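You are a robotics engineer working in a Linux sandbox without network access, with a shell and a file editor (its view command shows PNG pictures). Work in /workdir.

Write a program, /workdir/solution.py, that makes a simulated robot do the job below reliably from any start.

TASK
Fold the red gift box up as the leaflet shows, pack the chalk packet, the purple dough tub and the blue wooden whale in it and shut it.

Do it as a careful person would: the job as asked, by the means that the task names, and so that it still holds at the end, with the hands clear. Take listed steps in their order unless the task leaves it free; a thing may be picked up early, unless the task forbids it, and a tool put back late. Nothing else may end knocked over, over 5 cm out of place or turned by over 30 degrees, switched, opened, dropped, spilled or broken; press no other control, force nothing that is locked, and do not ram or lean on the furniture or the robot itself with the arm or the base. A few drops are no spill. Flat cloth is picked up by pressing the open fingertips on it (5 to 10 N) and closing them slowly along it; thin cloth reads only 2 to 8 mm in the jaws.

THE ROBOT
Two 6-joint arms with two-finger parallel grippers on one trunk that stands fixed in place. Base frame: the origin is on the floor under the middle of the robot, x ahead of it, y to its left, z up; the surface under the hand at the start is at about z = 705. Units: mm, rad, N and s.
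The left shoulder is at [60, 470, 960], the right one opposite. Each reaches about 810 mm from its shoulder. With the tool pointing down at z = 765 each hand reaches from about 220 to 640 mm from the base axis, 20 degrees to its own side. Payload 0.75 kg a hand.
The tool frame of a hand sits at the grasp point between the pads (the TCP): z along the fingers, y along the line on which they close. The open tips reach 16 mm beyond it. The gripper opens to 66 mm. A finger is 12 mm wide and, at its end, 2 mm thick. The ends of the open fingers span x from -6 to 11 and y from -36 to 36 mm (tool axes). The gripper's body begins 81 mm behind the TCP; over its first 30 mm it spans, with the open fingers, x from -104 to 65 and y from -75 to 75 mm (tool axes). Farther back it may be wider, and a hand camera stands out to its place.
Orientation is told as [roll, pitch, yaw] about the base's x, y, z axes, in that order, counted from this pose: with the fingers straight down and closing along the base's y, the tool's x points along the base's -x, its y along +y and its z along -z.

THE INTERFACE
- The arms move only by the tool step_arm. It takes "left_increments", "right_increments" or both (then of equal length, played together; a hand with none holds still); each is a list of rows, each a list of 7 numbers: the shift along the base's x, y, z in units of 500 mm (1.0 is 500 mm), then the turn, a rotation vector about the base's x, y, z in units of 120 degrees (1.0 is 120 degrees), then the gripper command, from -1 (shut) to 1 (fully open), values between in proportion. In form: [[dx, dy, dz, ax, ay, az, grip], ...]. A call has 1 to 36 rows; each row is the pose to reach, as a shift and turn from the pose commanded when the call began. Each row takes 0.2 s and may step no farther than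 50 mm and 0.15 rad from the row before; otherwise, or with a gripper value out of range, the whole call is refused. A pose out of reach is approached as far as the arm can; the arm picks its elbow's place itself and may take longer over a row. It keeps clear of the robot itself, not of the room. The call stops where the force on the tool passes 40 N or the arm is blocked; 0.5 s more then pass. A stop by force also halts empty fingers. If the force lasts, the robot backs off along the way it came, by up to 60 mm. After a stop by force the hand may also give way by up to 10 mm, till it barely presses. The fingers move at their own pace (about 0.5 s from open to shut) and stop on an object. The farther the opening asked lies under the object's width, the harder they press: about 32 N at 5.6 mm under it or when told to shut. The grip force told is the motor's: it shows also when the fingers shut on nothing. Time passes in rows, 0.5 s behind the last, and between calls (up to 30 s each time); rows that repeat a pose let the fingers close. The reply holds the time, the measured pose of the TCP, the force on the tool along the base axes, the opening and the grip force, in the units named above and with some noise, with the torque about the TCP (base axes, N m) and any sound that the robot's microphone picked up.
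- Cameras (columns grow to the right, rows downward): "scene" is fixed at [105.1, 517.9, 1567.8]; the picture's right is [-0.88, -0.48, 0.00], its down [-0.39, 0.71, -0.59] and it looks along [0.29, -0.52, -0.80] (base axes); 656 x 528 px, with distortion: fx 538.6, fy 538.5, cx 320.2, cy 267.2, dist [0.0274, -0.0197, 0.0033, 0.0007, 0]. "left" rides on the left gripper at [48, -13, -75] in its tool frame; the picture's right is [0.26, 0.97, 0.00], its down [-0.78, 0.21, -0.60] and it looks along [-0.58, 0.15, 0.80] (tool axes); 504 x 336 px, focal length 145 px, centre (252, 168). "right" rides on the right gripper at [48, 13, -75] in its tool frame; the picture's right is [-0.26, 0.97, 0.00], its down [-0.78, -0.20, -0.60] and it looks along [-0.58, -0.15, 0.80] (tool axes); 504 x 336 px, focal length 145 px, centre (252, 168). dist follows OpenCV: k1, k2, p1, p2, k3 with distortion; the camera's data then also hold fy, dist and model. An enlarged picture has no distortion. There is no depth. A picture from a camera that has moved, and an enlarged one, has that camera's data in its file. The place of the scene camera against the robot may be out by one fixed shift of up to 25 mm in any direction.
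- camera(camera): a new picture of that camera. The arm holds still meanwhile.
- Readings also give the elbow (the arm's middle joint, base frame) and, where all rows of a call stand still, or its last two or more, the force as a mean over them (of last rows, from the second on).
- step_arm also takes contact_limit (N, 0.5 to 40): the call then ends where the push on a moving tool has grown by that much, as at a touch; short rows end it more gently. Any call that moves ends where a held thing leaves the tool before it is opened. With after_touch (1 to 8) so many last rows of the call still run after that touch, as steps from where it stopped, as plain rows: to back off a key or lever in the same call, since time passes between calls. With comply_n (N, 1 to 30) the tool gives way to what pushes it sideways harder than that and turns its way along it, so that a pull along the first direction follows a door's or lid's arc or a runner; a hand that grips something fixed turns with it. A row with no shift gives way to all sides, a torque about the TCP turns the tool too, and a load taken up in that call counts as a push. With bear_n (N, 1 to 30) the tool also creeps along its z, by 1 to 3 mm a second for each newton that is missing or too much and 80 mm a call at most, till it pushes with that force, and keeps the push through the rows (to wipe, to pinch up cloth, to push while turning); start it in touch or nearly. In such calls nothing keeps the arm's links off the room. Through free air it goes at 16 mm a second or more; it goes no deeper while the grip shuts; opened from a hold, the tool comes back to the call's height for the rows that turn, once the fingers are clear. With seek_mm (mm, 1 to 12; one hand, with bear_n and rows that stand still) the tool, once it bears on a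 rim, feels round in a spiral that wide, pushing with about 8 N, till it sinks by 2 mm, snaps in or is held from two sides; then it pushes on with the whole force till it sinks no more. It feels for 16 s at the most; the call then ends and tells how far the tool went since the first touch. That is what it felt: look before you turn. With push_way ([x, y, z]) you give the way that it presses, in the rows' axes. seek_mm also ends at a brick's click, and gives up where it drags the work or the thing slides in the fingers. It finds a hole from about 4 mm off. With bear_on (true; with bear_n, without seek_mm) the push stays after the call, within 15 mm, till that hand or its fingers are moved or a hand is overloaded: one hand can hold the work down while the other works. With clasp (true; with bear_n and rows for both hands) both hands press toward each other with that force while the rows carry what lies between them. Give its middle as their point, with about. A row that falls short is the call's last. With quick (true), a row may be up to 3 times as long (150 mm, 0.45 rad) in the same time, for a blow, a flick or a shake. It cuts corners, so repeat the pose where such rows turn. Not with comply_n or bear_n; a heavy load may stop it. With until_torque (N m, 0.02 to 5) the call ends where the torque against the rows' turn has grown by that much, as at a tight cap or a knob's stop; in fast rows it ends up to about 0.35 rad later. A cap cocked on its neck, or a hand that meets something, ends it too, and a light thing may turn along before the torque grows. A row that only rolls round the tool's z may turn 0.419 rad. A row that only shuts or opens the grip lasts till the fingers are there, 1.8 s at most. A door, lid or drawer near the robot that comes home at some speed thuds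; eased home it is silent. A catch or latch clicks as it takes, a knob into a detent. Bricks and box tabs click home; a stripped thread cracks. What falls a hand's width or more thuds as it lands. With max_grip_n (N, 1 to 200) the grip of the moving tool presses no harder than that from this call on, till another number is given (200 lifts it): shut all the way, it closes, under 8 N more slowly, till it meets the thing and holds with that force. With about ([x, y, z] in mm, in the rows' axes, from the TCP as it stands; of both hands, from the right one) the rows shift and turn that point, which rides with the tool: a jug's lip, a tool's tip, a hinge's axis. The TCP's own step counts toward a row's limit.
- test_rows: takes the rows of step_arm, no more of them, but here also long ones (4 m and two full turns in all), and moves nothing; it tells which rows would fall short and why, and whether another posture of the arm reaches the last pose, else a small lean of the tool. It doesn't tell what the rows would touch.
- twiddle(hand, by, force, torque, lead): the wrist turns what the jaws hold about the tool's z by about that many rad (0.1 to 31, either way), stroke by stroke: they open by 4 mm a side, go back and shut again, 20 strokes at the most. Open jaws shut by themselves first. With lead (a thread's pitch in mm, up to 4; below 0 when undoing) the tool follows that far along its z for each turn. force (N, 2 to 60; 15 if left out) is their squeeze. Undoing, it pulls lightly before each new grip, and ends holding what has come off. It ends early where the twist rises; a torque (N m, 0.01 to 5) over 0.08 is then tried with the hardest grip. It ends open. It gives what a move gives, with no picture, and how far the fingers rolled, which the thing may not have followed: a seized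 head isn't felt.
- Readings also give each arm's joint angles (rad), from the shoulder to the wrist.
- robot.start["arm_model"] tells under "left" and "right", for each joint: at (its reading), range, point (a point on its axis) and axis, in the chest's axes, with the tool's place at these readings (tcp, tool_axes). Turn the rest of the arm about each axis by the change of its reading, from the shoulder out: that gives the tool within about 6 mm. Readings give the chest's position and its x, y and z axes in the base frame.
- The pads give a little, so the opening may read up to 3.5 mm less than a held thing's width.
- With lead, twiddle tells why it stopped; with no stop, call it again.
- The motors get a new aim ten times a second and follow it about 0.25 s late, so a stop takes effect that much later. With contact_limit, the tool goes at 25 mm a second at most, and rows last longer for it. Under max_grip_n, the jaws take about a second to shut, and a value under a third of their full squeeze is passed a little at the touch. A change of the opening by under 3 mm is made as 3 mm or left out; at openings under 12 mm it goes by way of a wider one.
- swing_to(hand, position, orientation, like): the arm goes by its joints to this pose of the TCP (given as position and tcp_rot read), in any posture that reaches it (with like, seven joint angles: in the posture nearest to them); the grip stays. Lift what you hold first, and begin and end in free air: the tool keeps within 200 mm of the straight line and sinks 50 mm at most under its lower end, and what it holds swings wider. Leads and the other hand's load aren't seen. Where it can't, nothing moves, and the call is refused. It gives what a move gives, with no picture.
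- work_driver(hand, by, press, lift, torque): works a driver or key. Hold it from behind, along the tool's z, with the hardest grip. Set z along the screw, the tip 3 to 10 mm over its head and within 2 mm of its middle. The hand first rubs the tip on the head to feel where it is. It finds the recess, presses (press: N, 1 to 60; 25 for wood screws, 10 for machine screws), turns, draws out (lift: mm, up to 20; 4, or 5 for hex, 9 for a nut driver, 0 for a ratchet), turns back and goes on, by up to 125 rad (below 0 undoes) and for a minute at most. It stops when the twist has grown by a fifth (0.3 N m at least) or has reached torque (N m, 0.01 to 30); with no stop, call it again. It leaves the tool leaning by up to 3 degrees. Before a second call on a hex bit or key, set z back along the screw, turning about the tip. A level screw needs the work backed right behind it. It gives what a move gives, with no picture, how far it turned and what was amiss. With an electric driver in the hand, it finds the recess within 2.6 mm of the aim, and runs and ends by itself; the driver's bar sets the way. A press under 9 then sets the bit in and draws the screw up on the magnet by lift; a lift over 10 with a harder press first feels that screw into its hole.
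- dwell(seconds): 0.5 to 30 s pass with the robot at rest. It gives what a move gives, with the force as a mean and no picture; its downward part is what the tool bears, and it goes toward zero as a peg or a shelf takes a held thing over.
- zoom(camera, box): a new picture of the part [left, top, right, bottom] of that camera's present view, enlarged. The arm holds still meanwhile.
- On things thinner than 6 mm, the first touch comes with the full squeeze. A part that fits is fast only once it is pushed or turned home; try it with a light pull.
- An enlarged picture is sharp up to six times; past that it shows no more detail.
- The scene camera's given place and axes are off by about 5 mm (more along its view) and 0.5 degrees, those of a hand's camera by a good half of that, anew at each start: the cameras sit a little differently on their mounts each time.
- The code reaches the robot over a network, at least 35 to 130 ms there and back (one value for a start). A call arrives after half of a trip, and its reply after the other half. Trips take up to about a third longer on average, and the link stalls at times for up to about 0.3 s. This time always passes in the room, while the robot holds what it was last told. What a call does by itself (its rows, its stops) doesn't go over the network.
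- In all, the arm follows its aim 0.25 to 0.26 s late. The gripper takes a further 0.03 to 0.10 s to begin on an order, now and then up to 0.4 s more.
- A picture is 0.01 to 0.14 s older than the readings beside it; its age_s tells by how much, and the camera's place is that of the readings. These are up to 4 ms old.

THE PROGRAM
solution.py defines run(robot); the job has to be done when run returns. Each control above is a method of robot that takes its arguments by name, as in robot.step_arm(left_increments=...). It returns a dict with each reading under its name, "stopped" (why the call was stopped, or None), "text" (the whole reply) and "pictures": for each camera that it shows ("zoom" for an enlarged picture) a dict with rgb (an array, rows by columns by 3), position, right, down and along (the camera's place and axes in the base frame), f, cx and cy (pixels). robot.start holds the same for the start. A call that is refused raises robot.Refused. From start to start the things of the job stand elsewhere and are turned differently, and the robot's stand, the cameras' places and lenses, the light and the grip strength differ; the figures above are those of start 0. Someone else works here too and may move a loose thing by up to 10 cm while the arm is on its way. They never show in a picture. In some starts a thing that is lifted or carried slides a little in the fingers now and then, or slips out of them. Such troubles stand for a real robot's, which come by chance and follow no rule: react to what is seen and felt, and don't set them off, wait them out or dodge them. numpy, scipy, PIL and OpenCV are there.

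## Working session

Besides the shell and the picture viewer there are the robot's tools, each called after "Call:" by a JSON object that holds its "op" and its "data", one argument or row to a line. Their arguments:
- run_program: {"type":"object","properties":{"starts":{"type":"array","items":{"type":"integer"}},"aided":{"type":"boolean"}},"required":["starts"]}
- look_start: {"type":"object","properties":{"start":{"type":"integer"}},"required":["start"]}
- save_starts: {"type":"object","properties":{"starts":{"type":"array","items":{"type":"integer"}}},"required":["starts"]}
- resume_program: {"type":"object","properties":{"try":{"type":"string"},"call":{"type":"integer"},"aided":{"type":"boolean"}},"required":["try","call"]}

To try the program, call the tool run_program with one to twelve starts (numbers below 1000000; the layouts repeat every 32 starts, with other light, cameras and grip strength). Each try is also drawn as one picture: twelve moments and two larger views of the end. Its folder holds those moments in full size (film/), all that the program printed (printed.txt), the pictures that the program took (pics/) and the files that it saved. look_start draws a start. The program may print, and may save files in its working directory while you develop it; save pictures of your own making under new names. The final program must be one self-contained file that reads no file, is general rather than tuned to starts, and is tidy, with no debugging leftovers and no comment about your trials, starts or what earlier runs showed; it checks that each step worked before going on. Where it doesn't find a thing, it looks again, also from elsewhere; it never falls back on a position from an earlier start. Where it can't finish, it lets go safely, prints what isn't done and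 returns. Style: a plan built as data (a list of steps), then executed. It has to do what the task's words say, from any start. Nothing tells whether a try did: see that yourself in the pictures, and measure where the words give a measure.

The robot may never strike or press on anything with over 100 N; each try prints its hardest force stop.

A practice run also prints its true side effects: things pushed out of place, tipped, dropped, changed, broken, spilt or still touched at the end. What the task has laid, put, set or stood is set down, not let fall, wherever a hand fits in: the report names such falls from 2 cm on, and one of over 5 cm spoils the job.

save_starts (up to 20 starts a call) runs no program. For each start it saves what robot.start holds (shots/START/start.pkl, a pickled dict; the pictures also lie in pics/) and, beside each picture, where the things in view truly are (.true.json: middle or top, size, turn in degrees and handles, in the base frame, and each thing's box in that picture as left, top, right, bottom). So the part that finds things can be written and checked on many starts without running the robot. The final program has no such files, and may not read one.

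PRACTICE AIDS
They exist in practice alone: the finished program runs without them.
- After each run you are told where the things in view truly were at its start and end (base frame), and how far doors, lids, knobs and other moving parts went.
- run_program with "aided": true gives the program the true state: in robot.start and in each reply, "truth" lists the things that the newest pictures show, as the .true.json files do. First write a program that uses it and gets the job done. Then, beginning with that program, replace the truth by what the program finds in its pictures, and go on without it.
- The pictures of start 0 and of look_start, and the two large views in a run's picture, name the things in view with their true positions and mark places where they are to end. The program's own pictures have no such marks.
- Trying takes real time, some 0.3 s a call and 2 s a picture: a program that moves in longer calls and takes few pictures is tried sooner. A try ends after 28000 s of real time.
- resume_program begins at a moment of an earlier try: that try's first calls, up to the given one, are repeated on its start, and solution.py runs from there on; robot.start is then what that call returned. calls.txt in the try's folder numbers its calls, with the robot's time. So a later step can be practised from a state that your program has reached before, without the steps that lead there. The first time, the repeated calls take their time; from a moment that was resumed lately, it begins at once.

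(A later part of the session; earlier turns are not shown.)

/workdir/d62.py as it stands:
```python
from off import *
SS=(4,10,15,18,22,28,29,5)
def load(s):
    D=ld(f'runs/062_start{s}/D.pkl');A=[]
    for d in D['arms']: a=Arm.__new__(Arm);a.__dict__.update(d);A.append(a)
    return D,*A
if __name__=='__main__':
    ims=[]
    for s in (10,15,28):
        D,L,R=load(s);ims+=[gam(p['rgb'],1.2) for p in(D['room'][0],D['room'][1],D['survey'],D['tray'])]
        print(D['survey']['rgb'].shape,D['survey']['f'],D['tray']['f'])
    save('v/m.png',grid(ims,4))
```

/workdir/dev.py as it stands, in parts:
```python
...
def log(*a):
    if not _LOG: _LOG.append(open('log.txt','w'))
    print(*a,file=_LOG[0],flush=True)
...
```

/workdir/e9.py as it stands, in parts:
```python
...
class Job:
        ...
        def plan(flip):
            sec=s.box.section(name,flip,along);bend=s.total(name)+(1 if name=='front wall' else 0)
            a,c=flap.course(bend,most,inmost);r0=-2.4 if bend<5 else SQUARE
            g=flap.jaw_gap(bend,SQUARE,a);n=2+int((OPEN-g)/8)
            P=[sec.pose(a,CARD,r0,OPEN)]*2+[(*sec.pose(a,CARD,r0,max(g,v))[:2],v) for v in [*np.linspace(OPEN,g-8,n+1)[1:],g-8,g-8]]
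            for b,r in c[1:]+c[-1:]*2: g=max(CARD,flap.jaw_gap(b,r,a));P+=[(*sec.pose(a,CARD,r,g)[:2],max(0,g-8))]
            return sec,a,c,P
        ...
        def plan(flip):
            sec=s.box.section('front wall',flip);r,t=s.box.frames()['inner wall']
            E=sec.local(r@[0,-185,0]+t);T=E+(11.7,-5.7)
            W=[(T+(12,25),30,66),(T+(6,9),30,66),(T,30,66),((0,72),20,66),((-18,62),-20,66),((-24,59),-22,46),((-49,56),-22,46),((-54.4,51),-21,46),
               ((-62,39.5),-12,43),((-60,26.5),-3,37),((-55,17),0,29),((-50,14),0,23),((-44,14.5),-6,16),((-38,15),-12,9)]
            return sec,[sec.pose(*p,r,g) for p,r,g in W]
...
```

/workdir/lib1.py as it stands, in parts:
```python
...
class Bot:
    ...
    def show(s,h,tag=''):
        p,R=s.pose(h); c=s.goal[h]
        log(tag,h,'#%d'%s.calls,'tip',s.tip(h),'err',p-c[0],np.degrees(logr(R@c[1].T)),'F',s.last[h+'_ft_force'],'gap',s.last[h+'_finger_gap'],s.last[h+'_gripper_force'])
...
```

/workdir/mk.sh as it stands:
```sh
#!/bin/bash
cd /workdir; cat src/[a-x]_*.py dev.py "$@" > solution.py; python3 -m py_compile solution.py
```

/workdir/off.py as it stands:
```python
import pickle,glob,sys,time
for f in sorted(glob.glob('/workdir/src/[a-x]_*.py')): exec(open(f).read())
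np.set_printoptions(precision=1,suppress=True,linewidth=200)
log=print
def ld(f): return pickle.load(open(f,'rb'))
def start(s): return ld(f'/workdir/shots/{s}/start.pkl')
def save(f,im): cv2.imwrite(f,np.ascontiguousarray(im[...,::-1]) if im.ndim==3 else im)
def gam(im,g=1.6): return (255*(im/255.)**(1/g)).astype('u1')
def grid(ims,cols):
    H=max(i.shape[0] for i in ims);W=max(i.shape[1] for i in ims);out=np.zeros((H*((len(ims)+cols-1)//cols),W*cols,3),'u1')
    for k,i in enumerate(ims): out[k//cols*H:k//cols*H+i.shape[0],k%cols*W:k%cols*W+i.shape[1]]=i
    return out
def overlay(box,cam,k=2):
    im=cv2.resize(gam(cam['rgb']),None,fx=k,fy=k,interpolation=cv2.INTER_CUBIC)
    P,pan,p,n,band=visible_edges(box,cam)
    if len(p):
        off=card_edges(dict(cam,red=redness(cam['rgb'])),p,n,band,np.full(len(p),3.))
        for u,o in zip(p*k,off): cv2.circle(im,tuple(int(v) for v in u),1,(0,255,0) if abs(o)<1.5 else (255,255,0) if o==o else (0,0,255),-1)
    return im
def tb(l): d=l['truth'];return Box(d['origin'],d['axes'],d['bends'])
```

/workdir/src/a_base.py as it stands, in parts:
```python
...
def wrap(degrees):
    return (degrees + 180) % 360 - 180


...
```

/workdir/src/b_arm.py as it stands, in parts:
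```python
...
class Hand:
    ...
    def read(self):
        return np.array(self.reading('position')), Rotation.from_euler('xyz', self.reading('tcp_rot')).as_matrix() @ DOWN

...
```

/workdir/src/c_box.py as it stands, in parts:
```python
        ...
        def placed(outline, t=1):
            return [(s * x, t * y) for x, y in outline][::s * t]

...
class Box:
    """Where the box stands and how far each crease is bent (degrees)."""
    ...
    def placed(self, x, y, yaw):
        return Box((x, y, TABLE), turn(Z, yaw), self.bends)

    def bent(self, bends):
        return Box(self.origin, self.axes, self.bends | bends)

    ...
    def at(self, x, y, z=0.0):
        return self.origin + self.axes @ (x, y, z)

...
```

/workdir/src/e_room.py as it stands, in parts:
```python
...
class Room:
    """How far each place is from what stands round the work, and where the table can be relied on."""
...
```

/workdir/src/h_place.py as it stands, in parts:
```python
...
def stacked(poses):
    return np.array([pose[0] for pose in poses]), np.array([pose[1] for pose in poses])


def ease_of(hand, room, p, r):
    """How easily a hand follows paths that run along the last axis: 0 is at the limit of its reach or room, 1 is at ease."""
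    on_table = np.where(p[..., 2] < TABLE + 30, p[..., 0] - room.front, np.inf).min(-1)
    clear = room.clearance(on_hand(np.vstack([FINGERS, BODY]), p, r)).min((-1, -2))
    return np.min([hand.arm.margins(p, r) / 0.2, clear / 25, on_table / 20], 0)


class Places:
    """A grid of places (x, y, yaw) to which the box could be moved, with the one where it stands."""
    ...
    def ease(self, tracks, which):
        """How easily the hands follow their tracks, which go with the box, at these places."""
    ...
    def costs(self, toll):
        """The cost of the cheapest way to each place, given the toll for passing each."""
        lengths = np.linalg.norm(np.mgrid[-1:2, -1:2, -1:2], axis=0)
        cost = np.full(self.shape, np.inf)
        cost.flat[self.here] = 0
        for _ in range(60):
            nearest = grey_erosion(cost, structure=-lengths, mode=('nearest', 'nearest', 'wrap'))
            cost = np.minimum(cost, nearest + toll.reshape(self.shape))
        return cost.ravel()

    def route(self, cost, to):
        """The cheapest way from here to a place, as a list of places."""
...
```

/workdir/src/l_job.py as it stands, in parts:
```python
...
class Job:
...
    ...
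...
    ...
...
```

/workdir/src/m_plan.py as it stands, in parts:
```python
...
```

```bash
    roll = math.degrees(math.asin(section.flip * r[2, 1]))
    e, h = section.local(fingertips((p, r)) - r[:, 1] * section.flip * hand.gap / 2)
    gaps = np.linspace(hand.gap, OPEN, 2 + int((OPEN - hand.gap) / 9))
    rolls = np.linspace(roll, max(roll - 15, 15), len(gaps))
    hand.play([jaws(section.pose(e, h + 3, *at), told) for *at, told in
               zip([roll, roll, *rolls, rolls[-1]], [gaps[0], gaps[0], *gaps, OPEN], [hand.goal[2]] * 3 + [*gaps])])
    hand.move(raised(hand.goal, 65))


class Crease(Bend):
    """One finger pins the card beside a crease while the other lifts the flap, a little farther with each stroke."""

    tries = 7

    def __init__(self, panel, goal, flap, most, inmost, push, slack=10):
        super().__init__(panel, goal, slack)
        self.flap, self.most, self.inmost, self.push = flap, most, inmost, push

    def course(self, box):
        return self.flap.course(max(0.0, self.bend(box)) + (self.panel == 'front wall'), self.most, self.inmost)

    def poses(self, box, flip):
        section, (anchor, course) = box.section(self.panel, flip), self.course(box)
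        roll = SQUARE - (course[0][0] < 5)
        gap = self.flap.jaw_gap(course[0][0], SQUARE, anchor)
        poses = [jaws(section.pose(anchor, CARD, roll, max(gap, told)), told)
                 for told in (OPEN, *np.linspace(OPEN, gap - 8, 3 + int(max(0, OPEN - gap) / 8)), gap - 8, gap - 8)]
        for bend, roll in course[1:] + course[-1:] * 2:
            gap = max(CARD, self.flap.jaw_gap(bend, roll, anchor))
            poses.append(jaws(section.pose(anchor, CARD, roll, gap), max(0, gap - 8)))
        return poses

    def perform(self, job, flip):
        hand = job.left
        job.look_before(hand, self.poses(job.box, flip)[0])
        section, poses, course = job.box.section(self.panel, flip), self.poses(job.box, flip), self.course(job.box)[1]
        first, peak = course[0][0], course[-1][0]
        plant(hand, poses[0], 11 if first < 5 or peak > 120 else 8, 14 * section.out)
        bear(hand, poses, self.push)
        if peak > 120:
            job.session.call('dwell', seconds=30)
        let_spring_back(hand, section)
        if self.panel == 'wall top':
            job.expect({'wall top': 4, 'inner wall': max(first, set_after(peak))}, 8)
        else:
            job.expect({self.panel: max(first, set_after(peak))}, 15)
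            job.expect({ear: job.box.bends[ear] for ear in offspring(self.panel)[1:] if ear in job.doubts}, 8)


class FirmRoot(Bend):
    """The outer finger slides under the inner wall up to the narrow wall top, and pinches that upright."""

    def poses(self, box, flip):
        section, (r, t) = box.section('wall top', flip), box.frames()['inner wall']
        anchor = section.local(r @ (0, -185, 0) + t)[0] - OPEN + 3.5
        gap = 8.3 - anchor
        under = zip([SQUARE, SQUARE, 0, 4, 8, 10, 10, 8, 5, 2, 0, *[SQUARE] * 3], [OPEN, OPEN, *np.linspace(62, gap, 10), gap, gap])
        over = zip([SQUARE, SQUARE, *np.linspace(0, 44, 14), 44, 44], gap - np.r_[0, 0, np.linspace(1, 9, 14), 9, 9])
        return ([section.pose(anchor, CARD, *at) for at in under]
                + [jaws(section.pose(anchor, CARD, roll, gap), max(0, gap - 8)) for roll, gap in over])

    def perform(self, job, flip):
        hand = job.left
        job.look_before(hand, self.poses(job.box, flip)[0])
        section, poses = job.box.section('wall top', flip), self.poses(job.box, flip)
        plant(hand, poses[0], 14, 14 * section.out)
        bear(hand, poses, 28)
        let_spring_back(hand, section)
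        job.expect({'wall top': 70}, 20)
        job.expect({'inner wall': 30}, 6)


class SweepEar(Bend):
    """Turn an ear inward, round a finger that stands in the corner."""

    grip, push, hold, back_to, rest = 8, 14, 0.5, 7, 72

    def poses(self, box, flip):
        return ear_poses(box, self.panel, flip)

    def stroke(self, hand, poses):
        return hand.path([poses[0], poses[0], *poses, (None, None, poses[-1][2] - 4), (None,)], swivel=0.08)

    def perform(self, job, flip):
        hand, side = job.left, PANELS[self.panel][0]
        job.look_before(hand, self.poses(job.box, flip)[0])
        poses = self.poses(job.box, flip)
        plant(hand, poses[0], self.grip)
        bear(hand, self.stroke(hand, poses), self.push)
        job.session.call('dwell', seconds=self.hold)
        off = hand.pose()[0] - poses[-1][0] + 4 * Z
        hand.move((poses[-1][0] + off,), (None,), *[shifted(pose, off) for pose in poses[:self.back_to - 1:-1]], swivel=0.12)
        hand.move(raised(hand.goal, 70))
        job.expect({self.panel: self.rest}, 20)
        job.expect({side: job.box.bends[side]}, 7)


class TuckEar(SweepEar):
    """Draw a back ear on past square, so that the back wall will rise behind it."""

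    grip, push, hold, back_to, rest = 30, 16, 30, 2, 92

    def poses(self, box, flip):
        return tuck_poses(box, self.panel, flip)

    def stroke(self, hand, poses):
        return poses[:1] * 2 + poses + poses[-1:] * 2


class RollIn(Step):
    """Draw the front wall up by its inner wall, roll that over the ears, and squeeze it till its tabs stand over their slots."""

    name = 'roll the front wall over the ears'
    # The inner fingertip's e and h, the roll and the gap.
    OVER = [(0, 73, 20, 66), (-18, 63, -20, 66), (-24, 60, -22, 46), (-49, 57, -22, 46), (-54.4, 52.4, -21, 45),
            (-61.3, 42, -12, 42), (-57.4, 30, -3, 38)]
    AGAIN = [(-54, 90, 0, 66), (-54, 70, 0, 66), (-54, 25, 0, 66)]
    UNDER = [(-54, 19, 0, 36), (-49, 11, 0, 30), (-44, 6, 0, 24), (-40, 5, 0, 18)]

    def poses(self, box, flip):
        section, (r, t) = box.section('front wall', flip), box.frames()['inner wall']
        e, h = section.local(r @ (0, -185, 0) + t)
        hook = [(e + 23.7, h + 19.3, 30, 66), (e + 17.7, h + 3.3, 30, 66), (e + 11.7, h - 5.7, 30, 66)]
        return [section.pose(*at) for at in (self.AGAIN if e < -15 and h < 55 else hook + self.OVER) + self.UNDER]

    def done(self, job):
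        return job.box.bends['front wall'] > 80 and job.box.bends['wall top'] + job.box.bends['inner wall'] > 165

    def perform(self, job, flip):
        hand = job.left
        job.look_before(hand, job.box.section('front wall', flip).pose(-30, 20, 0, OPEN))
        section, poses = job.box.section('front wall', flip), self.poses(job.box, flip)
        hand.fly(raised(poses[0], 20), poses[0], poses[1], within=1.5)
        job.session.clicks = 0
        for index, pose in enumerate(poses[2:], 2):
            hand.move(pose, step=4 if index < len(poses) - len(self.UNDER) else 2, swivel=0.05, max_grip_n=200)
        hand.move((None, None, 0), (None,), (None,))
        for roll in (8, 0, 10, -4, 0):
            hand.move(jaws(section.pose(-36, 4, roll, 10), 0), (None,), step=2, swivel=0.05)
            if roll == 0 and hand.gap < 10.5:
                break
        home = hand.gap < 10.5
        hand.move((None, None, 30), (None,), (None,), (None,))
        hand.move(raised(hand.goal, 75))
        job.box = job.box.placed(*job.box.at(0, 27)[:2], job.box.yaw)
        job.expect({name: 89 for name in PANELS if name.endswith(('side', 'front ear'))}, 2)
        if home:
            job.expect({'front wall': 90, 'wall top': 78, 'inner wall': 101}, 3)
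        else:
            job.expect({'front wall': 85, 'wall top': 73, 'inner wall': 56}, 8)


class ClickTabs(Step):
    """Press on top of the front wall till its two tabs click into the floor."""

    name, tries, ALONG = 'click the tabs of the front wall home', 3, (0, 50, -50)

    def __init__(self):
        self.presses, self.height = 0, np.inf

    def poses(self, box, flip):
        section = box.section('front wall', flip, self.ALONG[self.presses % 3])
        return [section.pose(-4, h, 0, 0, 0) for h in (72, 60, 58, 56, 55, 55, 55)]

    def done(self, job):
        return job.session.clicks >= 2

    def will_do(self, job):
        return self.height < 59 and job.box.bends['front wall'] > 82

    def perform(self, job, flip):
        hand = job.left
        job.look_before(hand, raised(self.poses(job.box, flip)[0], -60))
        poses = self.poses(job.box, flip)
        hand.fly(poses[0], poses[0], poses[1], within=1.5)
        hand.play(poses[2:], [0, 0, 4, 8, 10], max_grip_n=200)
        for force in (15, 28):
            hand.play([hand.goal] * 8, 10, bear_n=force, push_way=[0, 0, -1])
        self.presses, self.height = self.presses + 1, fingertips(hand.pose())[2] - job.box.origin[2]
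        hand.move(raised(poses[0], 10))
        job.expect({'front wall': 89.5, 'wall top': 90, 'inner wall': 90}, 2)


def lid_point(wall, lid, far):
    """(e, h) from the back crease of a point on the outside of the lid, this far from its own crease."""
    return (np.array([0, CARD / 2]) + 51 * toward(wall)[:2] + far * toward(wall + lid)[:2]
            + CARD / 2 * toward(wall + lid - 90)[:2])


class RaiseLid(Bend):
    """One hand tips the box by its front wall, so that the other can get under the lid and stand it up."""

    variants = [(holder, flip, lean, slide) for holder, leans, slides in (('left', (0,), (0, 60, 120)), ('right', (-35, 0, 35), (0,)))
                for flip in (1, -1) for lean in leans for slide in slides]
    # The box's tilt, the share of its slide toward the lifting hand, and that hand's e and h.
    COURSE = np.array([(20, 0, 215, 68), (20, 0, 160, 68), (8, 0, 158, 70), (-4, 0, *lid_point(23, 12, 118)),
                       (-6, 0.15, *lid_point(35, 19, 118)), (-6, 0.45, *lid_point(50, 28, 118)),
                       (-6, 0.75, *lid_point(63, 37, 118)), (-6, 1, *lid_point(76, 45, 118))])

    def hold(self, box, variant, tilt, share):
        _, flip, lean, slide = variant
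        front = box.section('front wall', flip)
        pose = leaned(front.pose(-3.4, 14, 0, 0, 0), front.point(-3.4, 14), turn(front.out, lean))
        return shifted(leaned(pose, front.point(1.5, 0), turn(box.axes[:, 0], tilt)), -front.out * share * slide)

    def tracks(self, job, variant):
        holder, lifter = (job.left, job.right)[::1 if variant[0] == 'left' else -1]
        back = job.box.section('back wall')
        axes = tool(heading(back.out) + 180, heading(back.out), 62)
        rows = np.vstack([np.linspace(a, b, 6, endpoint=False) for a, b in zip(self.COURSE, self.COURSE[1:])] + [self.COURSE[-1:]])
        return {holder: [self.hold(job.box, variant, 0, 0)] + [self.hold(job.box, variant, *row[:2]) for row in rows],
                lifter: [(back.point(e + share * variant[3], h) - TIP * axes[:, 2], axes, 40)
                         for _, share, e, h in [(0, 0, 228, 68), *rows]]}

    def perform(self, job, variant):
        holder, lifter = self.tracks(job, variant)
        job.park(lifter)
        job.look_before(holder, self.hold(job.box, variant, 0, 0))
        holding, lifting = self.tracks(job, variant).values()
        job.take_wall(holder, holding[0], 25)
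        back = job.box.axes[:, 1]
        job.approach(lifter, raised(shifted(lifting[0], 10 * back), 50))
        lifter.fly(lifting[0], within=3)
        holder.play([self.hold(job.box, variant, tilt, 0) for tilt in (*np.linspace(0, 20, 8), 20)])
        if not play_together({holder: holding[1:] + holding[-1:], lifter: lifting[1:] + lifting[-1:]}):
            job.session.call('dwell', seconds=30)
            lifter.play(lifting[:18:-2])
        lifter.move(shifted(lifter.goal, 80 * back))
        holder.move(self.hold(job.box, variant, 0, 1))
        job.leave_wall(holder)
        job.box = job.box.placed(*job.box.at(0, variant[3])[:2], job.box.yaw)
        job.expect({'back wall': 45}, 15)
        job.expect({'lid': 13}, 5)
        job.park(job.right)

E
cat >> src/f_fold.py <<'E'

def tuck_poses(box, name, flip, most=121):
    """One finger stands on the back wall, and the other draws the ear in toward it."""
    side, _, out, _ = PANELS[name]
    inward, ahead = -box.axes @ PANELS[side][2], box.axes @ out
    anchor = np.array([72.0, 25.0])
    foot = box.at(PANELS[side][1][0], PANELS[name][1][1], CARD) + anchor[0] * inward + anchor[1] * ahead
    tips = [40 * np.array([sind(bend), cosd(bend)]) for bend in np.linspace(22, most, 14)]
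    return [Section(foot, unit(u * inward + v * ahead), box.axes[:, 2], flip).pose(0, 0, 5, math.hypot(u, v))
            for u, v in tips - anchor]

E
cat > src/l_job.py <<'E'
# ---------------------------------------------------------------- the job

class Job:
    """The two hands, and what is known of the box, the presents and the room."""

    def __init__(self, robot):
        self.session = Session(robot)
        self.left, self.right = Hand(self.session, 'left'), Hand(self.session, 'right')
        self.box = self.room = None
        self.doubts = {}        # how far each bend may be off (degrees)
        self.places = {}        # where each present was last seen, and its yaw
        self.surveyed = None    # the latest picture of the whole box, unless it has been touched since

    # ---- getting about

    @property
    def safe_height(self):
        return max(TABLE + 50, self.box.top if self.box else 0) + 45

    def over(self, hand, pose):
        return hand.arm.pulled_in(raised(pose, max(0, self.safe_height - fingertips(pose)[2])))

    def approach(self, hand, pose):
        """Bring an empty hand to a pose from above."""
        if fingertips(hand.pose())[2] < self.safe_height - 10:
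            hand.move(self.over(hand, hand.goal))
        if hand.gap < OPEN - 2:
            hand.move((None, None, OPEN), (None,), (None,), max_grip_n=200)
        hand.swing(self.over(hand, pose))
        if fingertips(pose)[2] < self.safe_height and hand.fly(hand.arm.pulled_in(pose)):
            raise Failed('the hand met something on its way down')

    def park(self, hand):
        spot = np.array([330, 1.1 * hand.arm.shoulder[1], TABLE + 320])
        if np.linalg.norm(hand.pose()[0] - spot) > 40:
            self.approach(hand, (spot, DOWN))

    def look_at(self, hand, point, yaws, distance):
        self.approach(hand, lookout(hand, point, yaws, distance))

    # ---- keeping track of the box

    def expect(self, bends, doubt):
        self.box = self.box.bent(bends)
        self.doubts |= dict.fromkeys(bends, doubt)

    def refit(self, box, cam, spread, least_share):
        """Fit the box to a picture, and keep the result if enough of its edges bear it out."""
        box, covariance, share = fit_box(box, cam, spread, self.doubts)
        if share > least_share:
            self.box = box
            self.doubts = dict(zip(self.doubts, np.maximum(2.5, 1.5 * np.sqrt(np.diag(covariance)[6:]))))
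        return share > least_share

    def survey(self):
        """Find the box and its bends from high above it, looking wider and from elsewhere if need be."""
        for reach, turned, distance in ((40, 0, 420), (160, 0, 460), (260, 70, 460), (260, -70, 460)):
            corners = np.vstack(self.box.corners())
            middle = (corners.min(0) + corners.max(0)) / 2
            self.look_at(self.left, middle, self.box.yaw + turned + np.array([0, 180]), distance)
            cam = self.left.view(corners + reach * np.sign(corners - middle) * (1, 1, 0))
            box = locate_box(self.box, cam, reach, self.box.yaw + np.arange(-reach / 4, reach / 4 + 1, 5))[0]
            for name in [name for name, doubt in self.doubts.items() if doubt > 10]:
                box = fit_box(box, cam, [4, 4, 1, 0.2, 0.2, 1.5], {other: 3 for other in self.doubts if other != name})[0]
                box = box.bent({name: scan_bend(box, cam, name, self.doubts[name])})
            if self.refit(box, cam, [4, 4, 2, 0.3, 0.3, 1.5], 0.55):
                self.box, self.surveyed = self.box.placed(*self.box.origin[:2], self.box.yaw), cam
                return
        raise Failed('the box is not to be seen')

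    def look_before(self, hand, pose):
        """Look at the box from just above where the hand is going, so that the arm's errors cancel."""
        self.surveyed = None
        self.approach(hand, raised(pose, 110))
        cam = hand.view(fingertips(pose) + block((-110, 110), (-110, 110), 0, 0))
        if not self.refit(self.box, cam, [3, 3, 2, 0.3, 0.3, 0.7], 0.35):
            raise Failed('the box is not where it was')

    # ---- moving the box

    def take_wall(self, hand, pose, force):
        if hand.fly(jaws(shifted(pose, -55 * pose[1][:, 2]), 38), jaws(pose, 38), within=1.5):
            raise Failed('the hand met something on its way down')
        hand.move((None, None, 0), (None,), (None,), max_grip_n=force)
        if not 1 < hand.gap < 14:
            raise Failed('the hand has missed the wall')

    def leave_wall(self, hand):
        hand.move((None, None, 34), (None,), (None,))
        hand.move(shifted(hand.goal, -60 * hand.goal[1][:, 2]))

    def handles(self, box):
        """Poses by which the box can be moved: holding a side that stands, or else pressing on its floor."""
        sides = [name for name in ('left side', 'right side') if box.bends[name] > 60]
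        if not sides:
            return [Section(box.at(0, y), box.axes[:, axis], Z, flip).pose(0, CARD, 0, OPEN, 0)
                    for y, axis in ((40, 0), (40, 1)) for flip in (1, -1)]
        return [box.section(name, flip).pose(*(26 * toward(box.bends[name])[:2]), box.bends[name] - 90, 0, 0)
                for name in sides for flip in (1, -1)]

    def move_box(self, route):
        """Slide the box along the route, as far as one hold can take it."""
        hand = self.left
        tracks = list(zip(*[self.handles(self.box.placed(*place)) for place in route]))

        def range_of(index):
            eases = [float(ease_of(hand, self.room, *stacked(tracks[index][:n + 1]))) for n in range(len(route))]
            clear = self.box.distance(on_hand(BODY, *tracks[index][0][:2])).min() > 5
            return clear, sum(ease > 0.2 for ease in eases), eases[-1] if eases[-1] > 0.2 else eases[0]

        index = max(range(len(tracks)), key=range_of)
        count = max(2, range_of(index)[1])
        self.look_before(hand, tracks[index][0])
        first = self.handles(self.box)[index]
        track = [shifted(pose, first[0] - tracks[index][0][0]) for pose in tracks[index][:count]]
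        if first[2] == OPEN:
            plant(hand, first, 8)
            bear(hand, hand.path([first, *track, track[-1]], step=8), 12)
            hand.move(raised(jaws(hand.pose(), OPEN), 40))
        else:
            self.take_wall(hand, first, 20)
            hand.move(*[raised(pose, 1) for pose in track], (None,), step=12, swivel=0.06)
            self.leave_wall(hand)
        self.box = self.box.placed(*route[count - 1])

    def make_room(self, step, later):
        """Move the box till the hands can do this step, and give the variant that they do most easily."""
        for moves in range(6):
            places = Places(self.box, self.room, False)
            eases = [places.ease(tracks, [places.here])[0] for tracks in step.ways(self)]
            if max(eases) > 0.7 - 0.12 * moves:
                break
            handles = self.handles(self.box)
            route = find_route(self.box, self.room, [{self.left: [pose]} for pose in handles], handles[0][2] < OPEN,
                               [other.ways(self) for other in (step, *later[:7])])
            if len(route) < 2:
                break
            self.move_box(route)
            self.survey()
        if max(eases) < 0.05:
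            raise Failed('there is no place where the hands can do it')
        return step.variants[int(np.argmax(eases))]

    # ---- getting to know the place

    def calibrate(self, hand, first, point, box, trust):
        pictures = [first]
        for pose in calibration_poses(hand.arm, point):
            if self.room is None or self.room.clearance(on_hand(np.vstack([FINGERS, BODY]), *pose)).min() > 15:
                hand.fly(pose)
                pictures.append(hand.picture())
        box, agreeing = calibrate(hand.arm, pictures, box, trust)
        hand.goal = (*hand.pose(), OPEN)
        return box, agreeing, pictures

    def find_blank(self):
        """Find the flat blank, and learn the left arm's errors from it. Gives the pictures taken."""
        for x, y, yaw in ((400, 280, 0), (400, 280, 180), (380, 100, 90), (380, 480, -90)):
            point = np.array([x, y, TABLE])
            self.look_at(self.left, point, (yaw,), 460)
            first = self.left.picture()
            box, cover = locate_box(Box(point, np.eye(3)), self.left.arm.camera(first), 280, np.arange(0, 360, 6))
            if cover > 0.4:
                point = np.clip(box.origin, (350, 250, 0), (450, 400, TABLE))
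                box, agreeing, pictures = self.calibrate(self.left, first, point, box, 40)
                if agreeing >= 4:
                    self.box = box
                    return pictures
        raise Failed('the flat box is not to be seen')

    def find_presents(self):
        """Find the tray and what lies in it. Gives the tray and the pictures taken."""
        hand, pictures, point = self.right, [], np.array([420, -150, TABLE + TRAY_FLOOR])
        for yaw, reach in ((90, 260), (90, 200), (-90, 260), (0, 260), (180, 260)):
            self.look_at(hand, point, (yaw,), 440)
            pictures.append(hand.picture(point + block((-reach, reach), (-reach, reach), 0, 0)))
            cam = hand.arm.camera(pictures[-1])
            tub = TUB.find(cam, point, reach)
            if tub and np.linalg.norm(tub[0] - point) < 40:
                found = {present: present.find(cam, tub[0], 125) for present in (CHALK, TUB, WHALE)}
                if all(found.values()):
                    self.places = {present.name: place for present, place in found.items()}
                    return find_tray(cam, tub[0]), pictures
            point = tub[0] if tub else point
        raise Failed('the presents are not to be seen')

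    def look_round(self):
        self.park(self.right)
        pictures = self.find_blank()
        for y, yaw in ((420, 0), (130, 0), (480, -90)):
            self.look_at(self.left, np.array([520, y, TABLE]), (yaw,), 440)
            pictures.append(self.left.picture())
        cams = [self.left.arm.camera(picture) for picture in pictures]
        self.survey()
        self.park(self.left)
        end = min((self.box.at(0, y) for y in (-110, 230)), key=lambda point: point[1])
        self.look_at(self.right, end, (90, -90), 420)
        pictures = self.calibrate(self.right, self.right.picture(), end, self.box, 5)[2]
        tray, more = self.find_presents()
        self.room = Room(cams + [self.right.arm.camera(picture) for picture in pictures + more], self.box, tray)
        self.park(self.right)

    # ---- working through the plan

    def let_go(self):
        """Open both hands and lift them clear."""
        for hand in (self.left, self.right):
            if fingertips(hand.pose())[2] < self.safe_height - 10:
                hand.move(jaws(hand.pose(), min(OPEN, hand.gap + 20)), (None,), (None,), max_grip_n=200)
                hand.move(self.over(hand, hand.goal))
        self.park(self.right)

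    def carry_out(self, step, later):
        """Try a step till it is seen to be done."""
        tries, mishaps = 0, 0
        while True:
            if self.surveyed is None:
                self.survey()
            if step.done(self) or tries >= step.tries and step.will_do(self):
                return
            if tries >= step.tries:
                raise Failed('it has not worked in several tries')
            try:
                step.perform(self, self.make_room(step, later))
                tries += 1
            except Failed:
                mishaps += 1
                if mishaps > 4:
                    raise
                self.let_go()
            self.surveyed = None

E
cat > src/m_plan.py <<'E'
# ---------------------------------------------------------------- the plan

def make_plan():
    sides, side, wing = ('right', 'left'), Flap(51.5), Flap(43)
    return [
        *[Crease(f'{name} side', 72, side, most=160, inmost=-34, push=19) for name in sides],
        *[SweepEar(f'{name} {end} ear', 58) for end in ('front', 'back') for name in sides],
        Crease('wall top', 28, Flap(50.5, 6.8), most=80, inmost=-56, push=26),
        FirmRoot('wall top', 80),
        Crease('front wall', 37, Flap(58), most=92, inmost=-23, push=24),
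        *[Crease(f'{name} side', 79, side, most=97, inmost=-30, push=22) for name in sides],
        RollIn(),
        ClickTabs(),
        *[Crease(name, 90, wing, most=160, inmost=-30, push=21, slack=4) for name in ('right lid wing', 'left lid wing', 'lid flap')],
        *[TuckEar(f'{name} back ear', 86, slack=4) for name in sides],
        RaiseLid('back wall', 30),
    ]

E
cat > dev.py <<'E'

# ---- development harness
import pickle, os, sys
np.set_printoptions(precision=1,suppress=True,linewidth=200)
_LOG=[]
def log(*a):
    if not _LOG: _LOG.append(open('log.txt','w'))
    print(*a,file=_LOG[0],flush=True)
class _P(pickle.Pickler):
    def persistent_id(s,o):
        if isinstance(o,type) and o.__module__==Session.__module__: return o.__name__
        if o is DEV.get('robot',0): return 'ROBOT'
class _U(pickle.Unpickler):
    def persistent_load(s,n): return DEV['robot'] if n=='ROBOT' else globals()[n]
DEV={'truth':{},'fresh':set(),'calls':0}
def _note(r):
    if r.get('truth'): DEV['fresh']=set()
    for t in r.get('truth',[]) or []:
        k=t['name'].replace('red gift box','').strip() or 'box';DEV['truth'][k]=t;DEV['fresh'].add(k)
_call0=Session.call
def _call(s,name,**kw):
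    DEV['calls']+=1
    r=_call0(s,name,**kw);_note(r)
    if 'left_position' in r:
        s.last={k:v for k,v in r.items() if k not in('pictures','truth')}
        extra=[l for l in r['text'].split('\n') if not re.match(r'(time|(left|right)(_position|_tcp_rot|_ft_force|_wrist_torque|_finger_gap|_gripper_force|_joint|_elbow|_mean force| joints)|chest|stopped|truth|stops so far)',l) and l.strip()]
        st=r['stopped'] and r['stopped'].replace('the force on the tool ','').split('(the read')[0].replace('the commanded pose is now the measured one','C=M').replace('(left hand): ','').replace('stopped in ','')
        if extra or (st and 'as much as' not in st): log('  call',DEV['calls'],name,st,extra or '')
    return r
Session.call=_call
def mark(job,tag=''):
    os.makedirs('st',exist_ok=True)
    if job.room is not None and job.room.clear.dtype!='f4': job.room.clear=job.room.clear.astype('f4')
    room,job.room=job.room,None
    if room is not None and not os.path.exists('st/room.pkl'): _P(open('st/room.pkl','wb')).dump(room)
    _P(open('st/%d.pkl'%DEV['calls'],'wb')).dump((job,{k:v for k,v in DEV.items() if k!='robot'}));job.room=room;log('== mark',DEV['calls'],tag)
def restore(robot,f):
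    DEV['robot']=robot;job,d=_U(open('/workdir/runs/'+f+'.pkl','rb')).load();DEV.update(d);_note(robot.start)
    job.room=_U(open('/workdir/runs/'+f.split('/')[0]+'/st/room.pkl','rb')).load();return job
def begin(robot): DEV['robot']=robot;_note(robot.start)
def truebox():
    truth=DEV['truth'];b=truth['box'];c=np.array(b['centre'])
    M={'back wall':(0,76.6),'front wall':(0,-76.6),'right side':(91.5,0),'left side':(-91.5,0)}
    F={'lid':(0,127.6),'lid flap':(0,270.7),'right lid wing':(87,199.3),'left lid wing':(-87,199.3)}
    if all(abs(truth[k]['now'])<2 for k in('lid','back wall') if k in truth): M.update(F)
    A=[(0,0)];B=[c[:2]]
    for k,v in M.items():
        if k in DEV['fresh']: A+=[v];B+=[truth[k]['pivot'][:2]]
    A=np.array(A)@[1,1j];B=np.array(B)@[1,1j]
    r=np.sum((B-B.mean())*np.conj(A-A.mean()))+5000*np.exp(1j*np.radians(b['yaw']));r/=abs(r);t=B.mean()-r*A.mean()
    return Box([t.real,t.imag,705],turn(Z,np.degrees(np.angle(r))),{k:truth[k]['now'] for k in PANELS if k in truth})
def short(k): return ''.join(w[0] for w in k.split())
def tstate():
    T=DEV['truth'];b=T['box']
    return ' '.join('%s=%.0f'%(short(k),t['now']) for k,t in sorted(T.items()) if k in PANELS and k in DEV['fresh'] and abs(t['now'])>0.9)+' @%d,%d,%d y%d t%d'%(*b['centre'],b['yaw'],b['tilt'])+('' if 'box' in DEV['fresh'] else ' STALE')
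_fit0=fit_box
def fit_box(*a):
    r=_fit0(*a);DEV['share']=r[2];return r
_refit0=Job.refit
def _refit(j,box,cam,spread,least):
    before=dict(j.doubts);prior=j.box;ok=_refit0(j,box,cam,spread,least);kind='S' if spread[0]>3 else 'l'
    os.makedirs('looks',exist_ok=True);T=truebox() if 'box' in DEV['truth'] else None
    pickle.dump(dict(cam={k:v for k,v in cam.items() if k!='red'},truth=T and T.__dict__,fresh=set(DEV['fresh']),prior=prior.__dict__,doubts=before,kind=kind,got=j.box.__dict__),open('looks/%03d.pkl'%DEV['calls'],'wb'))
    b=j.box;out=[]
    for k in PANELS:
        t=T.bends[k] if T and k in DEV['fresh'] else None
        if before.get(k,0)>6.5 or t is not None and abs(t-b.bends[k])>5: out.append('%s=%.0f/%s'%(short(k),b.bends[k],'?' if t is None else '%.0f'%t))
    log(' ',kind,DEV['calls'],'%.2f'%DEV['share'],'' if ok else 'REJECT','%d,%d/%d'%(*b.origin[:2],b.yaw),T and (b.origin-T.origin).round().astype(int),*out,('TILT %d'%DEV['truth']['box']['tilt'] if T and DEV['truth']['box']['tilt']>2 else ''))
    return ok
Job.refit=_refit
_room0=Job.make_room
def _room(j,step,later):
    try: v=_room0(j,step,later)
    except Failed as e: log(' ROOM',e);raise
    P=Places(j.box,j.room,False);log(' try',v,'ease %.1f'%P.ease(step.tracks(j,v),[P.here])[0],*(np.round(step.course(j.box)[1])[[0,-1],0] if isinstance(step,Crease) else ()));return v
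Job.make_room=_room
_move0=Job.move_box
def _move(j,route): log(' move',route[0].round(),route[-1].round(),len(route));_move0(j,route)
Job.move_box=_move
_go0=Job.let_go
def _go(j): log(' MISHAP',DEV['calls'],sys.exc_info()[1]);_go0(j)
Job.let_go=_go
def work(j,first=0,last=None):
    plan=make_plan()
    for i in range(first,last or len(plan)):
        mark(j,'%d %s t%d'%(i,plan[i].name,j.session.last['time']))
        try: j.carry_out(plan[i],plan[i+1:])
        except Failed as e: log('FAILED',e);break
    else: mark(j,'end')
    if 'box' in DEV['truth']: log(tstate())
E
cat > r.py <<'E'
def run(robot):
    begin(robot);j=Job(robot);j.look_round();work(j)
E
./mk.sh r.py && echo ok
```

```text
ok
```

```bash
cd /workdir && cat > sim.py <<'E'
from d62 import *
class H:
    def __init__(s,arm): s.arm=arm
def fake(s):
    D,L,R=load(s);j=Job.__new__(Job);j.left,j.right=H(L),H(R);rd,bd=ld(f'v/room{s}.pkl')
    j.room=Room.__new__(Room);j.room.__dict__.update(rd);j.box=Box(bd['origin'],bd['axes']);j.box=j.box.placed(*j.box.origin[:2],j.box.yaw);return j
def simulate(j,plan):
    out=[]
    def move(route):
        tracks=list(zip(*[j.handles(j.box.placed(*p)) for p in route]))
        n=max(2,max(sum(float(ease_of(j.left,j.room,*stacked(t[:n+1])))>.2 for n in range(len(route))) for t in tracks))
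        j.box=j.box.placed(*route[n-1]);out.append('>%d,%d/%d%s'%(*route[n-1][:2],wrap(route[n-1][2]),'' if n==len(route) else '..'))
    j.move_box=move;j.survey=lambda:0
    for i,st in enumerate(plan):
        states={Crease:[{getattr(st,'panel',0):b} for b in {'wall top':(12,32),'front wall':(20,45)}.get(getattr(st,'panel',0),(20,40,85) if j.box.bends.get(getattr(st,'panel',0),0)<5 else(85,))],FirmRoot:[{'wall top':70,'inner wall':30}],SweepEar:[{getattr(st,'panel',0):72}],TuckEar:[{getattr(st,'panel',0):92}],RollIn:[{'front wall':90,'wall top':90,'inner wall':90,'left side':90,'right side':90,'left front ear':90,'right front ear':90}],ClickTabs:[{}],RaiseLid:[{'back wall':45,'lid':13}]}.get(type(st),[{}])
        e=9
        for b in states:
            try: v=j.make_room(st,plan[i+1:])
            except Failed: out.append('FAIL');v=st.variants[0]
            P=Places(j.box,j.room,False);e=min(e,P.ease(st.tracks(j,v),[P.here])[0]);j.box=j.box.bent(b)
        if isinstance(st,RaiseLid): out.append(str(v));j.box=j.box.placed(*j.box.at(0,v[3])[:2],j.box.yaw)
        out.append('%d:%.1f'%(i,e) if e<.7 else '%d'%i)
    return out
if __name__=='__main__':
    for s in SS:
        j=fake(s);t0=time.time();print(s,'%d,%d/%d'%(*j.box.origin[:2],j.box.yaw),*simulate(j,make_plan()),'%.0fs'%(time.time()-t0))
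E
python3 sim.py
```

```text
Traceback (most recent call last):
  File "/workdir/sim.py", line 26, in <module>
    j=fake(s);t0=time.time();print(s,'%d,%d/%d'%(*j.box.origin[:2],j.box.yaw),*simulate(j,make_plan()),'%.0fs'%(time.time()-t0))
                                                                               ~~~~~~~~^^^^^^^^^^^^^^^
  File "/workdir/sim.py", line 18, in simulate
    try: v=j.make_room(st,plan[i+1:])
           ~~~~~~~~~~~^^^^^^^^^^^^^^^
  File "<string>", line 134, in make_room
  File "<string>", line 97, in find_route
  File "<string>", line 72, in costs
RuntimeError: A sequence of modes is not supported for non-separable footprints
```

```bash
cd /workdir && python3 - <<'E'
p='src/h_place.py';s=open(p).read()
s=s.replace("""            nearest = grey_erosion(cost, structure=-lengths, mode=('nearest', 'nearest', 'wrap'))
""","""            fenced = np.pad(cost, ((1, 1), (1, 1), (0, 0)), constant_values=np.inf)
            nearest = grey_erosion(fenced, structure=-lengths, mode='wrap')[1:-1, 1:-1]
""")
open(p,'w').write(s)
E
python3 sim.py
```

```text
4 452,304/-17 >492,504/-17 0 1 2 3 4 5 6 7 8 9 10 11 12 >412,404/-17 13 14 15 16 17 >452,324/162 ('left', 1, 0, 120) 18 4s
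10 322,358/-157 >382,378/-157 0 >342,338/-142 1 >382,378/-172 2 >342,378/-157 3 4 5 6 7 8 >382,378/-172 9 >322,378/-157 10 11 12 13 >342,398/172 >342,418/-172 14 15 16 17 >342,398/172 ('left', 1, 0, 120) 18:0.6 4s
15 510,236/151 >490,496/151 0 1 2 3 4 5 6 7 8 9 10 11 12 >410,496/-163 >410,436/-28 13 >410,416/-13 14 15 16 17 >430,336/166 ('left', 1, 0, 120) 18 6s
18 313,164/-148 >373,144/-148 0 1 >373,164/-178 2 3 4 5 6 7 8 9 10 11 12 >333,324/-163 >313,344/-163 13 14 15 16 17 >313,344/-178 ('left', 1, 0, 120) 18 3s
22 469,270/5 >449,330/5 0 1 2 3 4 5 6 7 8 9 10 11 12 >429,370/-9 13 14 15 16 17 >469,330/170 ('left', 1, 0, 120) 18:0.6 4s
28 316,415/-150 >376,355/-150 0 1 >376,355/179 2 >356,395/-165 3 4 5 6 7 8 >376,355/179 9 10 11 12 >376,415/179 13 14 15 16 17 >396,375/164 ('left', 1, 0, 120) 18:0.6 3s
29 506,296/-6 >426,296/-6 0 1 2 3 4 5 6 7 8 9 10 11 12 >386,56/-6 13 14 15 16 17 ('right', -1, 35, 0) 18 1s
5 445,165/-174 >405,205/-174 0 1 2 3 4 5 6 7 8 9 10 11 12 >445,85/20.. 13 14 15 16 17 >405,25/-9 ('right', -1, 35, 0) 18 3s
```

```bash
cd /workdir && ./mk.sh r.py && cat > show.sh <<'E'
#!/bin/bash
# show.sh RUN [first-line-pattern] : condensed log
for d in /workdir/runs/$1*; do echo "#### $(basename $d)"; sed 's/  */ /g; s/\[ /[/g; s/ \]/]/g; s/\.0,/,/g; s/\.0\]/]/g; s/== mark/=/' $d/log.txt | sed -n "/${2:-.}/,\$p" | cut -c1-${3:-200} | tr '\n' '|' | sed 's/|=/\n=/g'; echo; grep -v '^$' $d/printed.txt | tail -4 | cut -c1-200; done
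E
chmod +x show.sh
```

```text
(no output)
```

Call:
{"op": "run_program", "data": {
  "starts": [10,29],
  "aided": true
}}

```text
start 10: the program ran to its end; ended at 163 s after 118 calls; force stops 5, the hardest at 58 N; side effects: none; picture: runs/063_start10/film.png
truly, at the start (base frame, mm): red gift box middle [314.0, 355.0, 706.0], turned -158.0 degrees; chalk packet middle [242.0, -60.0, 720.0], turned 103.0 degrees; red gift box inside top [315.0, 353.0, 708.0], turned -158.0 degrees; purple dough tub middle [326.0, -38.0, 725.0], turned 98.0 degrees; blue wooden whale middle [411.0, -42.0, 720.0], turned 90.0 degrees; tray of presents middle [327.0, -48.0, 712.0], turned 98.0 degrees; red gift box right lid wing middle [292.0, 127.0, 706.0], turned to 0.0 degrees (shut 90.0, open 0.0); red gift box lid flap middle [424.0, 85.0, 706.0], turned to 0.0 degrees (shut 90.0, open 0.0); red gift box lid middle [389.0, 170.0, 706.0], turned to 0.0 degrees (shut 90.0, open 0.0); red gift box right back ear middle [244.0, 216.0, 706.0], turned to 0.0 degrees (shut 90.0, open 0.0); gift box leaflet middle [616.0, 423.0, 838.0], turned -81.0 degrees; red gift box left front ear middle [384.0, 494.0, 706.0], turned to -0.0 degrees (shut 90.0, open 0.0); red gift box left side middle [422.0, 399.0, 706.0], turned to 0.0 degrees (shut 90.0, open 0.0); red gift box back wall middle [352.0, 260.0, 706.0], turned to -0.0 degrees (shut 90.0, open 0.0); red gift box front wall middle [275.0, 450.0, 706.0], turned to -0.0 degrees (shut 90.0, open 0.0); blue stacking ring middle [535.0, 80.0, 714.0], turned -90.0 degrees
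truly, at the end (base frame, mm): red gift box middle [365.0, 373.0, 707.0], turned -161.0 degrees; chalk packet middle [242.0, -60.0, 720.0], turned 103.0 degrees; red gift box inside top [366.0, 372.0, 708.0], turned -161.0 degrees; purple dough tub middle [326.0, -38.0, 725.0], turned 98.0 degrees; blue wooden whale middle [411.0, -42.0, 720.0], turned 90.0 degrees; red gift box right side middle [255.0, 335.0, 707.0], turned to 0.3 degrees (shut 90.0, open 0.0); red gift box right back ear middle [289.0, 239.0, 707.0], turned to 0.3 degrees (shut 90.0, open 0.0); red gift box right front ear middle [221.0, 431.0, 707.0], turned to -0.0 degrees (shut 90.0, open 0.0); red gift box back wall middle [399.0, 277.0, 707.0], turned to -0.0 degrees (shut 90.0, open 0.0); red gift box front wall middle [332.0, 470.0, 707.0], turned to 0.1 degrees (shut 90.0, open 0.0); red gift box wall top middle [322.0, 497.0, 707.0], turned to -0.0 degrees (shut 90.0, open 0.0); red gift box right lid wing middle [332.0, 147.0, 707.0], turned to 0.0 degrees (shut 90.0, open 0.0); red gift box inner wall middle [313.0, 524.0, 707.0], turned to -0.0 degrees (shut 90.0, open 0.0); red gift box lid middle [431.0, 185.0, 706.0], turned to 0.0 degrees (shut 90.0, open 0.0); red gift box left side middle [476.0, 412.0, 707.0], turned to 0.2 degrees (shut 90.0, open 0.0); red gift box left back ear middle [509.0, 316.0, 707.0], turned to 0.1 degrees (shut 90.0, open 0.0)
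truly, parts that move: red gift box right lid wing turns from 90 (shut) to 0 (open) degrees: 0 at the start, 0 to 0 on the way, 0 at the end; red gift box lid flap turns from 90 (shut) to 0 (open) degrees: 0 at the start, 0 to 0 on the way, 0 at the end; red gift box lid turns from 90 (shut) to 0 (open) degrees: 0 at the start, -0.1 to 0 on the way, 0 at the end; red gift box right back ear turns from 90 (shut) to 0 (open) degrees: 0 at the start, 0 to 0.3 on the way, 0.3 at the end; red gift box left front ear turns from 90 (shut) to 0 (open) degrees: -0 at the start, -0 to -0 on the way, -0 at the end; red gift box left side turns from 90 (shut) to 0 (open) degrees: 0 at the start, 0 to 0.2 on the way, 0.2 at the end; red gift box back wall turns from 90 (shut) to 0 (open) degrees: -0 at the start, -0 to 0.1 on the way, -0 at the end; red gift box front wall turns from 90 (shut) to 0 (open) degrees: -0 at the start, -0 to 0.1 on the way, 0.1 at the end

start 29: the program ran to its end; ended at 961 s after 509 calls; force stops 0; side effects: none; picture: runs/063_start29/film.png
truly, at the start (base frame, mm): red gift box middle [504.0, 307.0, 706.0], turned -6.0 degrees; chalk packet middle [495.0, -142.0, 720.0], turned -67.0 degrees; red gift box inside top [504.0, 309.0, 708.0], turned -6.0 degrees; purple dough tub middle [417.0, -179.0, 725.0], turned -72.0 degrees; blue wooden whale middle [333.0, -190.0, 720.0], turned -80.0 degrees; red gift box left front ear middle [376.0, 218.0, 706.0], turned to -0.0 degrees (shut 90.0, open 0.0); red gift box left side middle [387.0, 320.0, 706.0], turned to 0.0 degrees (shut 90.0, open 0.0); red gift box front wall middle [493.0, 205.0, 706.0], turned to -0.0 degrees (shut 90.0, open 0.0); red gift box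 wall top middle [490.0, 177.0, 706.0], turned to -0.0 degrees (shut 90.0, open 0.0); tray of presents middle [414.0, -169.0, 712.0], turned -72.0 degrees; red gift box inner wall middle [487.0, 148.0, 706.0], turned to -0.0 degrees (shut 90.0, open 0.0); red gift box left back ear middle [398.0, 421.0, 706.0], turned to 0.0 degrees (shut 90.0, open 0.0); red gift box right front ear middle [609.0, 193.0, 706.0], turned to -0.0 degrees (shut 90.0, open 0.0); red gift box back wall middle [515.0, 409.0, 706.0], turned to -0.0 degrees (shut 90.0, open 0.0); red gift box right side middle [620.0, 295.0, 706.0], turned to 0.0 degrees (shut 90.0, open 0.0); left birch drawer middle [431.0, 194.0, 591.0], slid to 0.0 (shut 0.0, open 304.0)
truly, at the end (base frame, mm): red gift box middle [467.0, 348.0, 707.0], turned -6.0 degrees; chalk packet middle [495.0, -142.0, 720.0], turned -67.0 degrees; red gift box inside top [468.0, 350.0, 708.0], turned -6.0 degrees; purple dough tub middle [417.0, -179.0, 725.0], turned -72.0 degrees; blue wooden whale middle [333.0, -190.0, 720.0], turned -80.0 degrees; red gift box right back ear middle [539.0, 422.0, 732.0], turned to 75.8 degrees (shut 90.0, open 0.0); red gift box left back ear middle [411.0, 433.0, 733.0], turned to 78.1 degrees (shut 90.0, open 0.0); red gift box back wall middle [477.0, 450.0, 707.0], turned to -0.1 degrees (shut 90.0, open 0.0); red gift box wall top middle [460.0, 275.0, 758.0], turned to 81.6 degrees (shut 90.0, open 0.0); red gift box right side middle [559.0, 339.0, 732.0], turned to 89.8 degrees (shut 90.0, open 0.0); red gift box left side middle [376.0, 357.0, 732.0], turned to 88.8 degrees (shut 90.0, open 0.0); red gift box lid middle [487.0, 546.0, 706.0], turned to 0.1 degrees (shut 90.0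, open 0.0); red gift box right lid wing middle [592.0, 539.0, 714.0], turned to 21.5 degrees (shut 90.0, open 0.0); red gift box inner wall middle [461.0, 278.0, 733.0], turned to 97.5 degrees (shut 90.0, open 0.0); red gift box left lid wing middle [381.0, 560.0, 707.0], turned to 0.6 degrees (shut 90.0, open 0.0); red gift box front wall middle [460.0, 271.0, 732.0], turned to 89.5 degrees (shut 90.0, open 0.0)
truly, parts that move: red gift box left front ear turns from 90 (shut) to 0 (open) degrees: -0 at the start, -9 to 129.2 on the way, 89.6 at the end; red gift box left side turns from 90 (shut) to 0 (open) degrees: 0 at the start, 0 to 140.3 on the way, 88.8 at the end; red gift box front wall turns from 90 (shut) to 0 (open) degrees: -0 at the start, -0.3 to 97.4 on the way, 89.5 at the end; red gift box wall top turns from 90 (shut) to 0 (open) degrees: -0 at the start, -0 to 121 on the way, 81.6 at the end; red gift box inner wall turns from 90 (shut) to 0 (open) degrees: -0 at the start, -1 to 104.8 on the way, 97.5 at the end; red gift box left back ear turns from 90 (shut) to 0 (open) degrees: 0 at the start, -9.2 to 142.6 on the way, 78.1 at the end; red gift box right front ear turns from 90 (shut) to 0 (open) degrees: -0 at the start, -27.8 to 133.1 on the way, 89.6 at the end; red gift box back wall turns from 90 (shut) to 0 (open) degrees: -0 at the start, -1.3 to 0.8 on the way, -0.1 at the end
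```

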